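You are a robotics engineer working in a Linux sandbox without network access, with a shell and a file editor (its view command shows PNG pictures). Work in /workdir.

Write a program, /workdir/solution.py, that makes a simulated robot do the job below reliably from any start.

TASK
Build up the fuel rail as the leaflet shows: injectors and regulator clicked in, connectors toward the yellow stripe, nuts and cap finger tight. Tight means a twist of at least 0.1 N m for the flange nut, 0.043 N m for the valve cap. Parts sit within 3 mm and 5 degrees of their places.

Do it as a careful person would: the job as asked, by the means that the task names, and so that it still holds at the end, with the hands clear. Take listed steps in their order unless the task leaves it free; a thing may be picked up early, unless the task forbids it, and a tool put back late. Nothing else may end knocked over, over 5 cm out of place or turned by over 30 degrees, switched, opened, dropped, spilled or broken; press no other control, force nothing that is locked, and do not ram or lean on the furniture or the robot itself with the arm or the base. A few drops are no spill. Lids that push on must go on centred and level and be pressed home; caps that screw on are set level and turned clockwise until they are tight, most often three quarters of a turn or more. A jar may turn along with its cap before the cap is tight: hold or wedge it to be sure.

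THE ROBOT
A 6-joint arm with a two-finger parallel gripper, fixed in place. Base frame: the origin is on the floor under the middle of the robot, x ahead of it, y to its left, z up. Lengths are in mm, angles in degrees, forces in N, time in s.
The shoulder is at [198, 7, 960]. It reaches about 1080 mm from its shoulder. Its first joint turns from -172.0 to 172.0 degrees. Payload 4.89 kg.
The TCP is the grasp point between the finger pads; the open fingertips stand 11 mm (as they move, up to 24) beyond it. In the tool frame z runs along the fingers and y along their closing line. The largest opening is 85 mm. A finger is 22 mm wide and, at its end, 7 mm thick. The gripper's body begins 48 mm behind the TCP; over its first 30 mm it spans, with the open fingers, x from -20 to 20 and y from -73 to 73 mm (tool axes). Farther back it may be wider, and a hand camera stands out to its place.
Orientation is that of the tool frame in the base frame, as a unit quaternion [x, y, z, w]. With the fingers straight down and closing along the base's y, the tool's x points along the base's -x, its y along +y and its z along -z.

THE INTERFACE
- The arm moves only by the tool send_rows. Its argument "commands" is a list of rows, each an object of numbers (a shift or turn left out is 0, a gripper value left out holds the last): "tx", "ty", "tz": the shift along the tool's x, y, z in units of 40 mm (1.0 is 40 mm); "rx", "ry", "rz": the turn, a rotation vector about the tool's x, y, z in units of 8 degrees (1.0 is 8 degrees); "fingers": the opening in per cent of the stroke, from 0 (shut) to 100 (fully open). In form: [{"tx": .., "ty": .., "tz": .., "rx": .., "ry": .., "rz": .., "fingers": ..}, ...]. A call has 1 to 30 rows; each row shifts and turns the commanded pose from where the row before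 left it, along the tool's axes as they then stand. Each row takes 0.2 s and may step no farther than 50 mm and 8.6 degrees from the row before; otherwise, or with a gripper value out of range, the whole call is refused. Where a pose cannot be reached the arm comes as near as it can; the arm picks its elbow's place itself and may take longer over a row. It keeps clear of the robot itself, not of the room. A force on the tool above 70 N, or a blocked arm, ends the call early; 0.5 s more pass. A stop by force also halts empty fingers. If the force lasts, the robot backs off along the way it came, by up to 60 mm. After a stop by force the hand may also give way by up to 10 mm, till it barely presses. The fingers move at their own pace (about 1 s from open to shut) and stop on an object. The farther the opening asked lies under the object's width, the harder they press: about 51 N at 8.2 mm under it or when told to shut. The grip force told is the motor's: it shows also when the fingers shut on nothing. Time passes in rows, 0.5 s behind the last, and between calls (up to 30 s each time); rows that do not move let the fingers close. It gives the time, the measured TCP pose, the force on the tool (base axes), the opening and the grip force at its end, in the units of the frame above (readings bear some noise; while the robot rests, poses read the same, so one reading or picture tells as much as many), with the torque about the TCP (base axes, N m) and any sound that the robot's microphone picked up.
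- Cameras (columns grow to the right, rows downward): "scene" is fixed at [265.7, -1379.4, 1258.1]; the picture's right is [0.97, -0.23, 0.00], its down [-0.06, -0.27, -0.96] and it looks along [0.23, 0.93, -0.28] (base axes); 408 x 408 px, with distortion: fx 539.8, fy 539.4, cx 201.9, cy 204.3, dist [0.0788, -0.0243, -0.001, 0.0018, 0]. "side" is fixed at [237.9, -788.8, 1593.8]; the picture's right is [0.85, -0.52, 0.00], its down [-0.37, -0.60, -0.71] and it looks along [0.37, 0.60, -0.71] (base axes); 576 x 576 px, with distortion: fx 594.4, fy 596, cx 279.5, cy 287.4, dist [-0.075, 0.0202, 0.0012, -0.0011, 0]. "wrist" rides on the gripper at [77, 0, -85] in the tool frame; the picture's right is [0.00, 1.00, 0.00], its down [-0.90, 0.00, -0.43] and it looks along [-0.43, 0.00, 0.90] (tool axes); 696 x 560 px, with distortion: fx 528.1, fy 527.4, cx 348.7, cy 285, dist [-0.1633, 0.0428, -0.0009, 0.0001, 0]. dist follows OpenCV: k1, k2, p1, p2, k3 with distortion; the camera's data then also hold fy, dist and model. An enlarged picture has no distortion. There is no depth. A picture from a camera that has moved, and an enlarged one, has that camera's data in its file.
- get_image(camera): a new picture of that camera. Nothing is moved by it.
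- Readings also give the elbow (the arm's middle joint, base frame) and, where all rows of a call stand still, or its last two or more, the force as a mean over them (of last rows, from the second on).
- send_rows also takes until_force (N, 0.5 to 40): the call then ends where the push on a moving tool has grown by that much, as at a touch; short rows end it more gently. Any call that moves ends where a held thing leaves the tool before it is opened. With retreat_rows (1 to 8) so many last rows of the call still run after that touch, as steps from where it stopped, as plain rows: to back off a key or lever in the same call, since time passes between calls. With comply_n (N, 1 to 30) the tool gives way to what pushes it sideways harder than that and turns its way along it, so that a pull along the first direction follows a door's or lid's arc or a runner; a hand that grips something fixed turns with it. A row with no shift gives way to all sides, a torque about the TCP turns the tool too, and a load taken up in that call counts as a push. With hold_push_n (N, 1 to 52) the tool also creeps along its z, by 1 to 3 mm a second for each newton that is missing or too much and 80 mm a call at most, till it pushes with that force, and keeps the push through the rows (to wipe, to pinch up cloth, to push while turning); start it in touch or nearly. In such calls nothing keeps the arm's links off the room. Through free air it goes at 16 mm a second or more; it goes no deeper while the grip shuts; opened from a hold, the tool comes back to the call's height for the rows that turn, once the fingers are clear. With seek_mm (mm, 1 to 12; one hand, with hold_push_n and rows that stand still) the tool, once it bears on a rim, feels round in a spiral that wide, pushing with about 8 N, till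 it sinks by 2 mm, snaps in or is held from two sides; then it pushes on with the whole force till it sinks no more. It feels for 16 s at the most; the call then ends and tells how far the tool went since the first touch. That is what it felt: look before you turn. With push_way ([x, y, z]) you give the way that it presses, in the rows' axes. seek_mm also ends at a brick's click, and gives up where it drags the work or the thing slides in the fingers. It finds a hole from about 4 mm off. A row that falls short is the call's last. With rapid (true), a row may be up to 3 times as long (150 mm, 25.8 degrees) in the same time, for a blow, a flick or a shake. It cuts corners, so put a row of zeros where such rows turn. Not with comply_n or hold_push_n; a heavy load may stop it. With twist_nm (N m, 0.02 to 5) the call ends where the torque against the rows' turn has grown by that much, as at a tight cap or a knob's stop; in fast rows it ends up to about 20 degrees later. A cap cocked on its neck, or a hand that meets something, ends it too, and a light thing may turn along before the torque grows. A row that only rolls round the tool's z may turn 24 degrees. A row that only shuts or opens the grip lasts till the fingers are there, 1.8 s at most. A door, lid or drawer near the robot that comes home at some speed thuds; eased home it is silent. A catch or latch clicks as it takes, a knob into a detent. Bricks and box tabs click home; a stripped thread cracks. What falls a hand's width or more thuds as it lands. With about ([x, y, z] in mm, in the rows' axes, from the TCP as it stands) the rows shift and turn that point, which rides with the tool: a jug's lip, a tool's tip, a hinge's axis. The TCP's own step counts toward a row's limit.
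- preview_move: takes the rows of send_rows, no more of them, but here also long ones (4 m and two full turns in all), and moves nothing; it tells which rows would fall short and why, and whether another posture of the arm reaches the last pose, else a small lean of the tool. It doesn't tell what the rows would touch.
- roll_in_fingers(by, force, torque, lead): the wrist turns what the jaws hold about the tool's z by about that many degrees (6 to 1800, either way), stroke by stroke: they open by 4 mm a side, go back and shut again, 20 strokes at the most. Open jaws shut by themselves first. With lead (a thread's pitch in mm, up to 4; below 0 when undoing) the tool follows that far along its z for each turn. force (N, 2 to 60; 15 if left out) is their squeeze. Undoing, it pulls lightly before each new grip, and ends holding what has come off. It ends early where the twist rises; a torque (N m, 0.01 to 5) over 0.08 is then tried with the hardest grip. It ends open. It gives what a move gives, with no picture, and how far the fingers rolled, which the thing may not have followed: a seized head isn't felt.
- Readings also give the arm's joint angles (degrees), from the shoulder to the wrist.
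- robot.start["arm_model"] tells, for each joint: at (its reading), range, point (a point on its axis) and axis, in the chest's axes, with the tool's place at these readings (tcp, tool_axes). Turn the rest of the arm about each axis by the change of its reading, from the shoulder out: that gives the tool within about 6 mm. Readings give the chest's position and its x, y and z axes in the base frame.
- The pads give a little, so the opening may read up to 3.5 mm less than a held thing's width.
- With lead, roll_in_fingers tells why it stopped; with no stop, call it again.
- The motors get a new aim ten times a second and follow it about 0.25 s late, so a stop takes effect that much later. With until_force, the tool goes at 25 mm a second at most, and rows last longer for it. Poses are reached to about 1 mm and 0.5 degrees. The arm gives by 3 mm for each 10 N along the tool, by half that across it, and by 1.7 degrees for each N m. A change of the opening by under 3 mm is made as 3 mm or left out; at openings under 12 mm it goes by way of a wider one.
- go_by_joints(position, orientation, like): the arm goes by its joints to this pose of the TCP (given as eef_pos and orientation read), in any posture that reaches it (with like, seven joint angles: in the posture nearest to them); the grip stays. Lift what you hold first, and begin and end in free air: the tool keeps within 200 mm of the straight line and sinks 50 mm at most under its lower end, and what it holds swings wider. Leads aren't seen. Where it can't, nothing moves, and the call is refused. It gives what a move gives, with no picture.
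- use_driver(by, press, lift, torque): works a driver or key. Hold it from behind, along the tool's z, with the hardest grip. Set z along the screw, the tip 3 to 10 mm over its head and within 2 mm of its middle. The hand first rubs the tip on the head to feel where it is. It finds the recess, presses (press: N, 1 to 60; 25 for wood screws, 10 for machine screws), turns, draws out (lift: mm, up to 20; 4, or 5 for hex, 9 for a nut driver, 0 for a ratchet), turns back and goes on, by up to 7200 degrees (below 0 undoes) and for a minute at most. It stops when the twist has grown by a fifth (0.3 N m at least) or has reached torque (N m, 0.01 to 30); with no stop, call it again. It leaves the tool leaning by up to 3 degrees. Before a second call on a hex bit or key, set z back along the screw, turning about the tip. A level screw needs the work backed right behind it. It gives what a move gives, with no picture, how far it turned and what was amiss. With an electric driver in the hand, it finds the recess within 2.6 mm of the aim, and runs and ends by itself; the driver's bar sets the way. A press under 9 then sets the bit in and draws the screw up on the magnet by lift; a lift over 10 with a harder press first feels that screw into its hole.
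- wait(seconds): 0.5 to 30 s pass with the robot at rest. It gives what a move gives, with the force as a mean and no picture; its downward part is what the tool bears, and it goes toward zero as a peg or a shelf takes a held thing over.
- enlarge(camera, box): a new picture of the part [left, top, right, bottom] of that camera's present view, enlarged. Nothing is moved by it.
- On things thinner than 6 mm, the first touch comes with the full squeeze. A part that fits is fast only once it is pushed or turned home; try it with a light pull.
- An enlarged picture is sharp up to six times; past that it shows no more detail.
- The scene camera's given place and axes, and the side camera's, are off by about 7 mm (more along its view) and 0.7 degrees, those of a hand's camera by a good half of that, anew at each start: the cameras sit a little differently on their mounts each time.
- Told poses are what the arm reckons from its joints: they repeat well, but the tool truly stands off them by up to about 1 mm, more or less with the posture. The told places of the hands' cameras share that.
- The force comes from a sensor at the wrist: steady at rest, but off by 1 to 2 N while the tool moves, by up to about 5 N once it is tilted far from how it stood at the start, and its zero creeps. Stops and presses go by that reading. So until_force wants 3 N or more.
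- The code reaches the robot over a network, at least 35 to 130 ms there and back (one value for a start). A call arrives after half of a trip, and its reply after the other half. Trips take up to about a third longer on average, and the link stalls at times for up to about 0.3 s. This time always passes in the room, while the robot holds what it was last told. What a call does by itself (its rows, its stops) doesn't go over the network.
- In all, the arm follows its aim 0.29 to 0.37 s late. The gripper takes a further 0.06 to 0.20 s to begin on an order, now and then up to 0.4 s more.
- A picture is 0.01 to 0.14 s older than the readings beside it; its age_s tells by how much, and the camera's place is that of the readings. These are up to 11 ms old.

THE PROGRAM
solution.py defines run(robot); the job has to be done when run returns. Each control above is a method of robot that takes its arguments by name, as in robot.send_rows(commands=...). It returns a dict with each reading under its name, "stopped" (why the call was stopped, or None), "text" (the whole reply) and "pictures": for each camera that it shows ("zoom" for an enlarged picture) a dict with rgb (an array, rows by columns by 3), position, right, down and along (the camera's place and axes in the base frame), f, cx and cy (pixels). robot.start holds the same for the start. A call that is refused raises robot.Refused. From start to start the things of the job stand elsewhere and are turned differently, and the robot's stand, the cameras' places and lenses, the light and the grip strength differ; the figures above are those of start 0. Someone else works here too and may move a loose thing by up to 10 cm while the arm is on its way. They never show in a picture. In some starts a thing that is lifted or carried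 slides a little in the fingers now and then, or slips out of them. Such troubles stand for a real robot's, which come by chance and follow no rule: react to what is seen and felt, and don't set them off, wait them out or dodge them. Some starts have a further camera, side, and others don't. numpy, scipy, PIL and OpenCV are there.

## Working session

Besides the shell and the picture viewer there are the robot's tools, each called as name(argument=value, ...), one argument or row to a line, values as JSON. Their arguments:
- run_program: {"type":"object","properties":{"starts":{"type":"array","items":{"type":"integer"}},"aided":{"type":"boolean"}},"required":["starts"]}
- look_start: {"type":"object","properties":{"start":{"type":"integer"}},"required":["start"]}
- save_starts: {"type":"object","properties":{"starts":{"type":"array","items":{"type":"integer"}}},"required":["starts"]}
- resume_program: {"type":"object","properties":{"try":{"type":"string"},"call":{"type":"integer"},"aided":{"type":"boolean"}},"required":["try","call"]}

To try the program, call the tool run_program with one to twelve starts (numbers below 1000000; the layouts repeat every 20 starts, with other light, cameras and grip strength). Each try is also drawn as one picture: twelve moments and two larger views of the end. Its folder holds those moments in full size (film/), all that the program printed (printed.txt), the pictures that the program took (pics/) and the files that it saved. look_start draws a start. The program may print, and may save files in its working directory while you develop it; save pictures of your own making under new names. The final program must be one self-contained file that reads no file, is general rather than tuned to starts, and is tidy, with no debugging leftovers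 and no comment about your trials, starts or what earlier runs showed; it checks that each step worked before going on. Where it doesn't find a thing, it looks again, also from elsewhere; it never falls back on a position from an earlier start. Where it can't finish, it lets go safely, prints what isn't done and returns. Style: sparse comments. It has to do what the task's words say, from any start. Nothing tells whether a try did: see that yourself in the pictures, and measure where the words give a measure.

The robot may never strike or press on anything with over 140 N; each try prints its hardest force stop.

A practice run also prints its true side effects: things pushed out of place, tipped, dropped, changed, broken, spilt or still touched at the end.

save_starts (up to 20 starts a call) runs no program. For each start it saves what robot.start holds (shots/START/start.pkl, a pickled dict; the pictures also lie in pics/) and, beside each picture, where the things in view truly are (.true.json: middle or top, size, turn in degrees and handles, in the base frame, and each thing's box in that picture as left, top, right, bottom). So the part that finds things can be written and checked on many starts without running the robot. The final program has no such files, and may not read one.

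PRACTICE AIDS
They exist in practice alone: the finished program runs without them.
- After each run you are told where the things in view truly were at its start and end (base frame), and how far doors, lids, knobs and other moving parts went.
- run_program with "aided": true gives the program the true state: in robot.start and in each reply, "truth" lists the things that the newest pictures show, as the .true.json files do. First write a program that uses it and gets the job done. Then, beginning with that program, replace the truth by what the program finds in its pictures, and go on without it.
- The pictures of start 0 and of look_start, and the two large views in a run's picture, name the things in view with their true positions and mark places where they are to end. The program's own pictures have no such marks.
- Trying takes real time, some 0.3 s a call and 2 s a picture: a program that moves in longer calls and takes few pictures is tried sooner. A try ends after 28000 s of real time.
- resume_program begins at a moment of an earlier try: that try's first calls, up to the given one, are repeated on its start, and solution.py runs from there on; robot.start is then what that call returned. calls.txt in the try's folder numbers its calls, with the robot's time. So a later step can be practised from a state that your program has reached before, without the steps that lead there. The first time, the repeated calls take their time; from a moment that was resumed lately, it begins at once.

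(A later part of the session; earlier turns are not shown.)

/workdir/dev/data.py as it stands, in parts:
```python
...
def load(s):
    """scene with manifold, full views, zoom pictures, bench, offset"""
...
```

```bash
cd /workdir && cat src/h_plan.py src/i_sight.py; cat dev/lib.py dev/data.py
```

```text
# ---------------------------------------------------------------- planning

STAND_OFF, LIFT, HOVER = 70.0, 40.0, 14.0


@dataclass
class Grasp:
    """The tool's pose in a part's frame."""
    tool: np.ndarray
    width: float
    cost: float


def grasps(centre, width, closings, leans, depth, cost=0.0):
    """Grasps around a point: the closing line turned about z, the fingers leaned about the closing line."""
    spots = [(0, d) for d in (11, 8, 5.5, 3.5) if d <= depth] + [(-6, 5), (6, 5), (-8, 3), (8, 3), (-4, 1), (4, 1)]
    angles = [(closing - 90, 180 + lean) for closing, lean in product(closings, leans)]
    return [Grasp(frame(axes, centre + axes @ [aside, 0, deep - fingertip(width)]), width,
                  cost + 0.15 * (depth - deep) + 0.1 * abs(aside))
            for axes in Rotation.from_euler('ZY', angles, degrees=True).as_matrix() for aside, deep in spots]


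LEANS = range(-150, 151, 15)
GRASPS = {
    INJECTOR: (grasps((0, 0, 38), 19, (90, 270), LEANS, 11)
               + grasps((7.2, 0, 41), 33.4, (-9, 0, 9, 171, 180, 189), LEANS, 11, 0.3)
               + grasps((0, 0, 62), 13.5, ROUND, LEANS, 8, 2)
               + grasps((0, 0, 20), 21, ROUND, LEANS, 8, 3)),
    RAIL: [grasp for x in (0, -15, 15) for grasp in grasps((x, 0, 25), 19.2, (90, 270), range(-45, 46, 15), 11, abs(x) / 5)],
    REGULATOR: grasps((0, 0, 25), 37, ROUND, LEANS, 11),
    NUT: grasps((0, 0, 6), 13, range(30, 360, 60), LEANS, 3.5),
    CAP: grasps((0, 0, 9), 15.7, ROUND, LEANS, 5.5),
}


@dataclass
class Seat:
    """A place for a part in the frame of its host, and how far the part slides in to get there."""
    host: Thing
    place: np.ndarray
    entry: float = 0.0
    final: bool = False

    @property
    def pose(self):
        return self.host.pose @ self.place


@dataclass
class Transfer:
    thing: Thing
    grasp: Grasp
    opening: float
    seat: Seat
    release: float


def lean_of(pose):
    return float(np.degrees(np.arccos(np.clip(-pose[2, 2], -1, 1))))


class Planner:
    """Finds grasps, ways and viewpoints at which the robot has room."""

    def __init__(self, start, scene):
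        self.kinematics, self.scene = Kinematics(start), scene
        self.stand = slab((-120, 120), (-120, 120), (-1000, 60), shift(self.kinematics.base))

    def room(self, pose, points, obstacles, far=15.0):
        """The least gap left by the arm, and by these points of the tool's frame."""
        joints = self.kinematics.solve(pose, 2)
        if joints is None:
            return -np.inf
        points, links = carry(pose, points), self.kinematics.links(joints)
        if np.linalg.norm(points[::12, None] - links[:10], axis=2).min() < 70:
            return -np.inf
        return min(obstacles.clearance(points, 0, far), obstacles.clearance(links, 60, far), self.stand.clearance(points, 0, far))

    def travel(self, a, b):
        a, b = self.kinematics.solve(a, 0), self.kinematics.solve(b)
        return np.inf if a is None or b is None else norm((b - a) * [2, 2, 1, 1, 1, 0.5])

    def joint_line(self, a, b):
        """Poses, each a row apart, on the way on which all joints move evenly."""
        ends, count = (self.kinematics.solve(a, 0), self.kinematics.solve(b, 0)), 1
        if ends[0] is None or ends[1] is None:
            return straight(a, b, 40, 7)
        while True:
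            poses = [self.kinematics.pose(joints) for joints in np.linspace(*ends, count + 1)]
            steps = np.array([difference(p, q) for p, q in zip(poses, poses[1:])])
            excess = np.max(np.linalg.norm(steps.reshape(-1, 2, 3), axis=2) / [42, 7.5])
            if excess <= 1:
                return poses[1:]
            count = int(np.ceil(count * excess))

    def raised(self, pose, height):
        """The pose at this height, drawn in toward the robot as far as it takes to be in reach."""
        inward = unit((self.kinematics.base - pose[:3, 3]) * [1, 1, 0])
        poses = (shift(max(height - pose[2, 3], 0) * Z + d * inward) @ pose for d in (0, 30, 70, 130, 200, -60, -120))
        return next((p for p in poses if self.kinematics.solve(p) is not None), pose)

    def route(self, start, goal, points, obstacles):
        """A low, free way for the hand with its load."""
        def free(poses):
            between = (p for a, b in zip([start] + poses, poses) for p in straight(a, b, 22, 8))
            return all(self.room(p, points, obstacles) >= needed(p) for p in between)

        def needed(pose):
            return min(14, *(room - 1 + norm(pose[:3, 3] - end[:3, 3]) / 6 for end, room in ends))

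        ends = [(end, self.room(end, points, obstacles)) for end in (start, goal)]
        floor = min(start[2, 3], goal[2, 3])
        backs = [(start, goal)] + [(start @ shift(-d * Z), goal @ shift(-d * Z)) for d in (80,)]
        for (first, last), rise in product(backs, (0, 40, 80, 130, 180, 250, 330, 420)):
            stops = [start, self.raised(first, floor + rise), self.raised(last, floor + rise), goal]
            poses = [p for a, b in zip(stops, stops[1:]) if norm(difference(a, b)) > 0.01 for p in self.joint_line(a, b)]
            if free(poses):
                return poses
        raise Trouble('there is no free way for the arm')

    def viewpoints(self, start, point, distance, yaws=range(0, 360, 30), unlike=None, without=None):
        """Poses from which the camera has a point in the middle of its picture, the handiest first."""
        options = []
        for tilt, side, yaw in product((1, 15, 30, 45), range(0, 360, 30), yaws):
            way = np.cos(np.radians(tilt)) * Z + np.sin(np.radians(tilt)) * heading(side)
            pose = pointing(-way, heading(yaw), point + distance * way) @ inverse(MOUNT)
            if (tilt > 1 or side == 0) and (unlike is None or angle_between(way, unlike - point) > 25):
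                options.append((tilt + lean_of(pose) / 2 + self.travel(start, pose) / 4, pose))
        obstacles, screens = self.scene.obstacles(), self.scene.solids(without)
        for cost, pose in sorted(options, key=lambda option: option[0]):
            eye = (pose @ MOUNT)[:3, 3]
            if (cost < np.inf and screens.cast(eye, unit(point - eye)[None])[0][0] > distance - 40
                    and self.room(pose, hand_shape(round(OPEN)).points, obstacles, 25) >= 25):
                yield pose

    def opening(self, kind, pose, grasp, rise, obstacles, margin):
        """How far the fingers can open around a part at this pose; None if it cannot be taken or left there."""
        def clear(gap, poses, solids, least):
            return all(self.room(p, hand_shape(round(gap)).points, solids, least + 1) > least for p in poses)

        tool = pose @ grasp.tool
        if not clear(grasp.width, [tool], self.scene.top(), 1.2):
            return None
        own = kind.shape.solids.at(pose)
        if own.clearance(carry(tool, hand_shape(round(grasp.width + 2)).points), 0, 1) < 0:
            return None
        if not clear(grasp.width, [shift(h * Z) @ tool for h in np.linspace(0, rise, 4)], obstacles, margin):
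            return None
        way = [tool @ shift(-d * Z) for d in (0, 8, 18, 30, 48, STAND_OFF)]
        for gap in (grasp.width + 14, grasp.width + 9, grasp.width + 5):
            if clear(gap, way, obstacles, margin) and clear(gap, way, Solids.join([own, self.scene.top()]), 1.2):
                return gap
        return None

    def transfer(self, start, thing, seats, steepest, margin):
        """The handiest way to bring a thing to one of the seats, with the tool leaning there by no more than steepest."""
        options, goal = [], seats[0].pose
        for grasp in GRASPS[thing.kind]:
            tool = thing.pose @ grasp.tool
            leans = lean_of(tool), lean_of(goal @ grasp.tool)
            if leans[0] < 70 and leans[1] <= steepest and abs(tool[2, 1]) < 0.6:
                cost = grasp.cost + (leans[0] / 35) ** 2 + (leans[1] / 45) ** 2 + 4 * abs(tool[2, 1])
                options.append((cost + self.travel(start, tool) / 400, grasp))
        obstacles = Solids.join([self.scene.solids(thing), *self.scene.fences])
        for cost, grasp in sorted(options, key=lambda option: option[0]):
            opening = cost < np.inf and self.opening(thing.kind, thing.pose, grasp, LIFT, obstacles, margin)
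            if opening:
                ways = [(self.travel(thing.pose @ grasp.tool, seat.pose @ grasp.tool), seat) for seat in seats]
                for _, seat in sorted((way for way in ways if way[0] < np.inf), key=lambda way: way[0]):
                    release = self.opening(thing.kind, seat.pose, grasp, seat.entry + LIFT, obstacles, 1.0)
                    if release:
                        return Transfer(thing, grasp, opening, seat, release)
        return None
# ---------------------------------------------------------------- getting about and looking

class Worker:
    """The arm with its camera, and what it knows of the bench."""

    def __init__(self, robot):
        self.robot, self.arm, self.scene = robot, Arm(robot), Scene()
        self.planner = Planner(robot.start, self.scene)
        self.lens = View(robot.start['pictures']['wrist'], np.zeros(3), np.eye(4), self.arm.pose, OPEN)
        self.bench, self.offset = None, np.eye(4)
        self.held, self.hold = None, None

    def go(self, pose):
        for _ in range(3):
            points = hand_shape(round(self.arm.gap)).points
            if self.held:
                points = np.vstack([points, carry(self.hold, self.held.kind.shape.points)])
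            poses = self.planner.route(self.arm.aim, pose, points, self.scene.obstacles(self.held))
            if not poses or self.arm.follow(poses):
                return
            if self.held:
                self.check_hold()
        raise Trouble('the arm does not get where it should')

    def look(self, points=None):
        """A picture of the hand camera, enlarged around some points if they are given."""
        if points is None:
            picture = self.robot.get_image(camera='wrist')['pictures']['wrist']
        else:
            camera = self.arm.pose @ inverse(self.lens.tool) @ self.lens.told @ self.offset
            pixels, size = self.lens.project(points, camera), self.lens.size
            low, high = np.clip(pixels.min(0), 0, size), np.clip(pixels.max(0), 0, size)
            half = size * np.clip(np.max((high - low) / size), 1 / 6, 1) / 2
            middle = np.clip((low + high) / 2, half, size - half)
            box = np.r_[middle - half, middle + half].round().astype(int).tolist()
            picture = self.robot.enlarge(camera='wrist', box=box)['pictures']['zoom']
        if self.bench is None:
            self.bench = bench_shade(picture['rgb'])
        return View(picture, self.bench, self.offset, self.arm.pose, self.arm.gap)

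    def look_at(self, point, radius):
        return self.look(point + radius * np.vstack([np.eye(3), -np.eye(3), heading(np.arange(45, 360, 90))]))

    def face(self, point, distance, **wishes):
        """Takes the camera to where it sees a point; tells whether it could."""
        for pose in islice(self.planner.viewpoints(self.arm.aim, point, distance, **wishes), 3):
            try:
                self.go(pose)
                return True
            except Trouble:
                continue
        return False

    def find_manifold(self):
        """Finds the manifold from high up, and learns from it how the camera sits on the hand."""
        scene, base = self.scene, self.planner.kinematics.base
        scene.fences = [slab((-3000, 3000), (-3000, 3000), (0, min(300, self.arm.pose[2, 3] - BENCH - 40)), shift(BENCH * Z))]
        pictures = self.robot.start['pictures']
        fixed = pictures.get('side', pictures['scene'])
        aim = np.array(fixed['position']) + np.array(fixed['along']) * (BENCH - fixed['position'][2]) / fixed['along'][2]
        for reach, turn in product((480, 700), (0, -35, 35, -70, 70, -105, 105)):
            side = bearing(aim - base) + turn
            if not self.face(base * [1, 1, 0] + reach * heading(side) + BENCH * Z, 600, yaws=[side + 90]):
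                continue
            self.bench = None
            found = scene.spot(MANIFOLD, self.look())
            if found and found[0].quality > 0.2:
                pose, views = found[0].pose, []
                for x, yaw in ((-150, 90), (0, 0), (150, -90)):
                    if self.face(carry(pose, [x, 0, 30]), 470, yaws=[bearing(pose[:3, 3] - base) + yaw]):
                        views.append(self.look())
                manifold, offset = calibrate(views, pose) if len(views) > 1 else (found[0], self.offset)
                if manifold.quality > 0.5:
                    self.offset, scene.level = offset, manifold.pose[2, 3]
                    scene.things.append(manifold)
                    return views
        raise Trouble('the manifold is not to be seen')
import sys,pickle,json
exec(''.join(open('/workdir/src/'+f).read() for f in sorted(__import__('os').listdir('/workdir/src')) if f.endswith('.py')))
np.set_printoptions(precision=2,suppress=True,linewidth=150)
NONE=Solids.join([])
def overlay(view,items,scale=1,pitch=1.0):
    im=cv2.resize(np.clip(view.rgb[...,::-1],0,255).astype(np.uint8),None,fx=scale,fy=scale,interpolation=cv2.INTER_CUBIC).copy()
    allso=Solids.join([s.solids.at(p) for s,p in items])
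    for s,p in items:
        rows=s.edges(carry(inverse(p),view.eye),pitch); P=carry(p,rows[:,:3])
        if not len(P): continue
        vis=allso.cast(view.eye,unit(P-view.eye))[0]>np.linalg.norm(P-view.eye,axis=1)-0.5-2*rows[:,6]
        for u in (view.project(P[vis])+0.5)*scale-0.5:
            if abs(u).max()<5000: cv2.circle(im,(int(u[0]*16),int(u[1]*16)),16,(255,0,255),-1,cv2.LINE_AA,4)
    return im
def sheet(ims,cols,w,path='/tmp/a.png'):
    ims=[cv2.resize(i,(w,int(w*560/696)),interpolation=cv2.INTER_AREA) for i in ims]
    while len(ims)%cols: ims.append(ims[0]*0)
    cv2.imwrite(path,np.vstack([np.hstack(ims[i:i+cols]) for i in range(0,len(ims),cols)]))
def shots(run):
    """call number -> picture dict (with tool, gap)"""
    from PIL import Image; import glob
    S=pickle.load(open(f'/workdir/runs/{run}/shots.pkl','rb'))
    F=[f for f in sorted(glob.glob(f'/workdir/runs/{run}/pics/*.png')) if '/000_' not in f]
    for (n,p),f in zip(S.items(),F[len(F)-len(S):]):
        p['file']=f
        p['tool']=frame(Rotation.from_quat(p['orientation']).as_matrix(),p['eef_pos']); p['zoom']='dist' not in p
    return S
def view_of(p,bench=None,offset=np.eye(4)):
    from PIL import Image
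    rgb=np.asarray(Image.open(p['file']).convert('RGB'))
    return View(dict(p,rgb=rgb),bench_shade(rgb) if bench is None else bench,offset,p['tool'],p['gap'])
exec(open('/workdir/dev/lib.py').read())
import os,time
RUNS={0:'009_start0',4:'009_start4',**{s:f'010_start{s}' for s in (1,2,3,5,6,7,10,12,13,16,17,19)}}
def truth(s):
    T=[]
    for cam in ('scene','side'):
        f=f'/workdir/shots/{s}/pics/000_{cam}.true.json'
        if os.path.exists(f): T+=json.load(open(f))['things']
    for p in shots(RUNS[s]).values(): T+=p['truth'] or []
    out=[]
    for t in T:
        if not any(o['name']==t['name'] and norm(np.subtract(o['centre'],t['centre']))<3 for o in out): out.append(t)
    return out
def load(s):
    """scene with manifold, full views, zoom pictures, bench, offset"""
    S=shots(RUNS[s]); full=[p for p in S.values() if not p['zoom']]; full=full[-6:] if s!=19 else full[:4]
    bench=bench_shade(np.asarray(__import__('PIL.Image').Image.open(full[1]['file']).convert('RGB')))
    V=[view_of(p,bench) for p in full]; f=f'/tmp/cal{s}.pkl'
    if not os.path.exists(f):
        m=max((t for v in V[:3] for t in Scene().spot(MANIFOLD,v)),key=lambda t:t.quality); man,off=calibrate(V[:3],m.pose); pickle.dump((man.pose,man.quality,off),open(f,'wb'))
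    pose,q,off=pickle.load(open(f,'rb'))
    for v in V: v.camera=v.told@off
    sc=Scene(); sc.things.append(Thing(MANIFOLD,pose,q)); sc.level=pose[2,3]
    return sc,V,[p for p in S.values() if p['zoom']],bench,off
```

View /workdir/start0/pics/000_side.png

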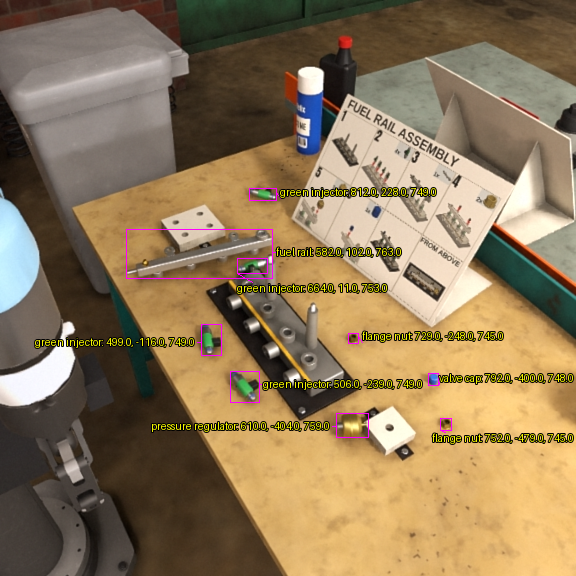

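```bash
cd /workdir && python3 -c "
import json
d=json.load(open('shots/0/pics/000_side.true.json'))
for t in d['things']: print(t)
print([k for k in d if k!='things'])
"; nproc; ls runs
```

```text
{'name': 'fuel rail', 'centre': [582.0, 102.0, 763.0], 'size': [310.0, 52.0, 46.0], 'yaw': -11.0, 'tilt': 0, 'foot_top_z': [740.0, 786.0], 'box': [126, 229, 272, 278]}
{'name': 'green injector', 'centre': [664.0, 11.0, 753.0], 'size': [21.0, 34.0, 68.0], 'yaw': 86.0, 'tilt': 92, 'foot_top_z': [735.0, 771.0], 'box': [237, 258, 267, 273]}
{'name': 'green injector', 'centre': [506.0, -239.0, 749.0], 'size': [21.0, 34.0, 68.0], 'yaw': -16.0, 'tilt': 92, 'foot_top_z': [736.0, 763.0], 'box': [230, 371, 259, 402]}
{'name': 'green injector', 'centre': [812.0, 228.0, 749.0], 'size': [21.0, 34.0, 68.0], 'yaw': 16.0, 'tilt': 92, 'foot_top_z': [736.0, 763.0], 'box': [249, 188, 276, 200]}
{'name': 'green injector', 'centre': [499.0, -116.0, 749.0], 'size': [21.0, 34.0, 68.0], 'yaw': -40.0, 'tilt': 92, 'foot_top_z': [736.0, 763.0], 'box': [201, 324, 221, 355]}
{'name': 'flange nut', 'centre': [729.0, -248.0, 745.0], 'size': [18.0, 18.0, 10.0], 'yaw': 107.0, 'tilt': 0, 'foot_top_z': [740.0, 750.0], 'box': [348, 333, 358, 343]}
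{'name': 'flange nut', 'centre': [752.0, -479.0, 745.0], 'size': [18.0, 18.0, 10.0], 'yaw': 52.0, 'tilt': 0, 'foot_top_z': [740.0, 750.0], 'box': [440, 418, 451, 430]}
{'name': 'pressure regulator', 'centre': [610.0, -404.0, 759.0], 'size': [37.0, 37.0, 50.0], 'yaw': 149.0, 'tilt': 87, 'foot_top_z': [739.0, 779.0], 'box': [336, 413, 368, 437]}
{'name': 'valve cap', 'centre': [792.0, -400.0, 748.0], 'size': [16.0, 16.0, 16.0], 'yaw': -31.0, 'tilt': 0, 'foot_top_z': [740.0, 756.0], 'box': [428, 373, 438, 385]}
['time_s']
2
002_start0
003_start0
004_start0
005_start0
006_start0
006_start1
006_start2
006_start3
006_start4
006_start5
006_start6
006_start7
006_start8
006_start9
007_start0
008_start0
008_start4
009_start0
009_start4
010_start1
010_start10
010_start12
010_start13
010_start16
010_start17
010_start19
010_start2
010_start3
010_start5
010_start6
010_start7
```

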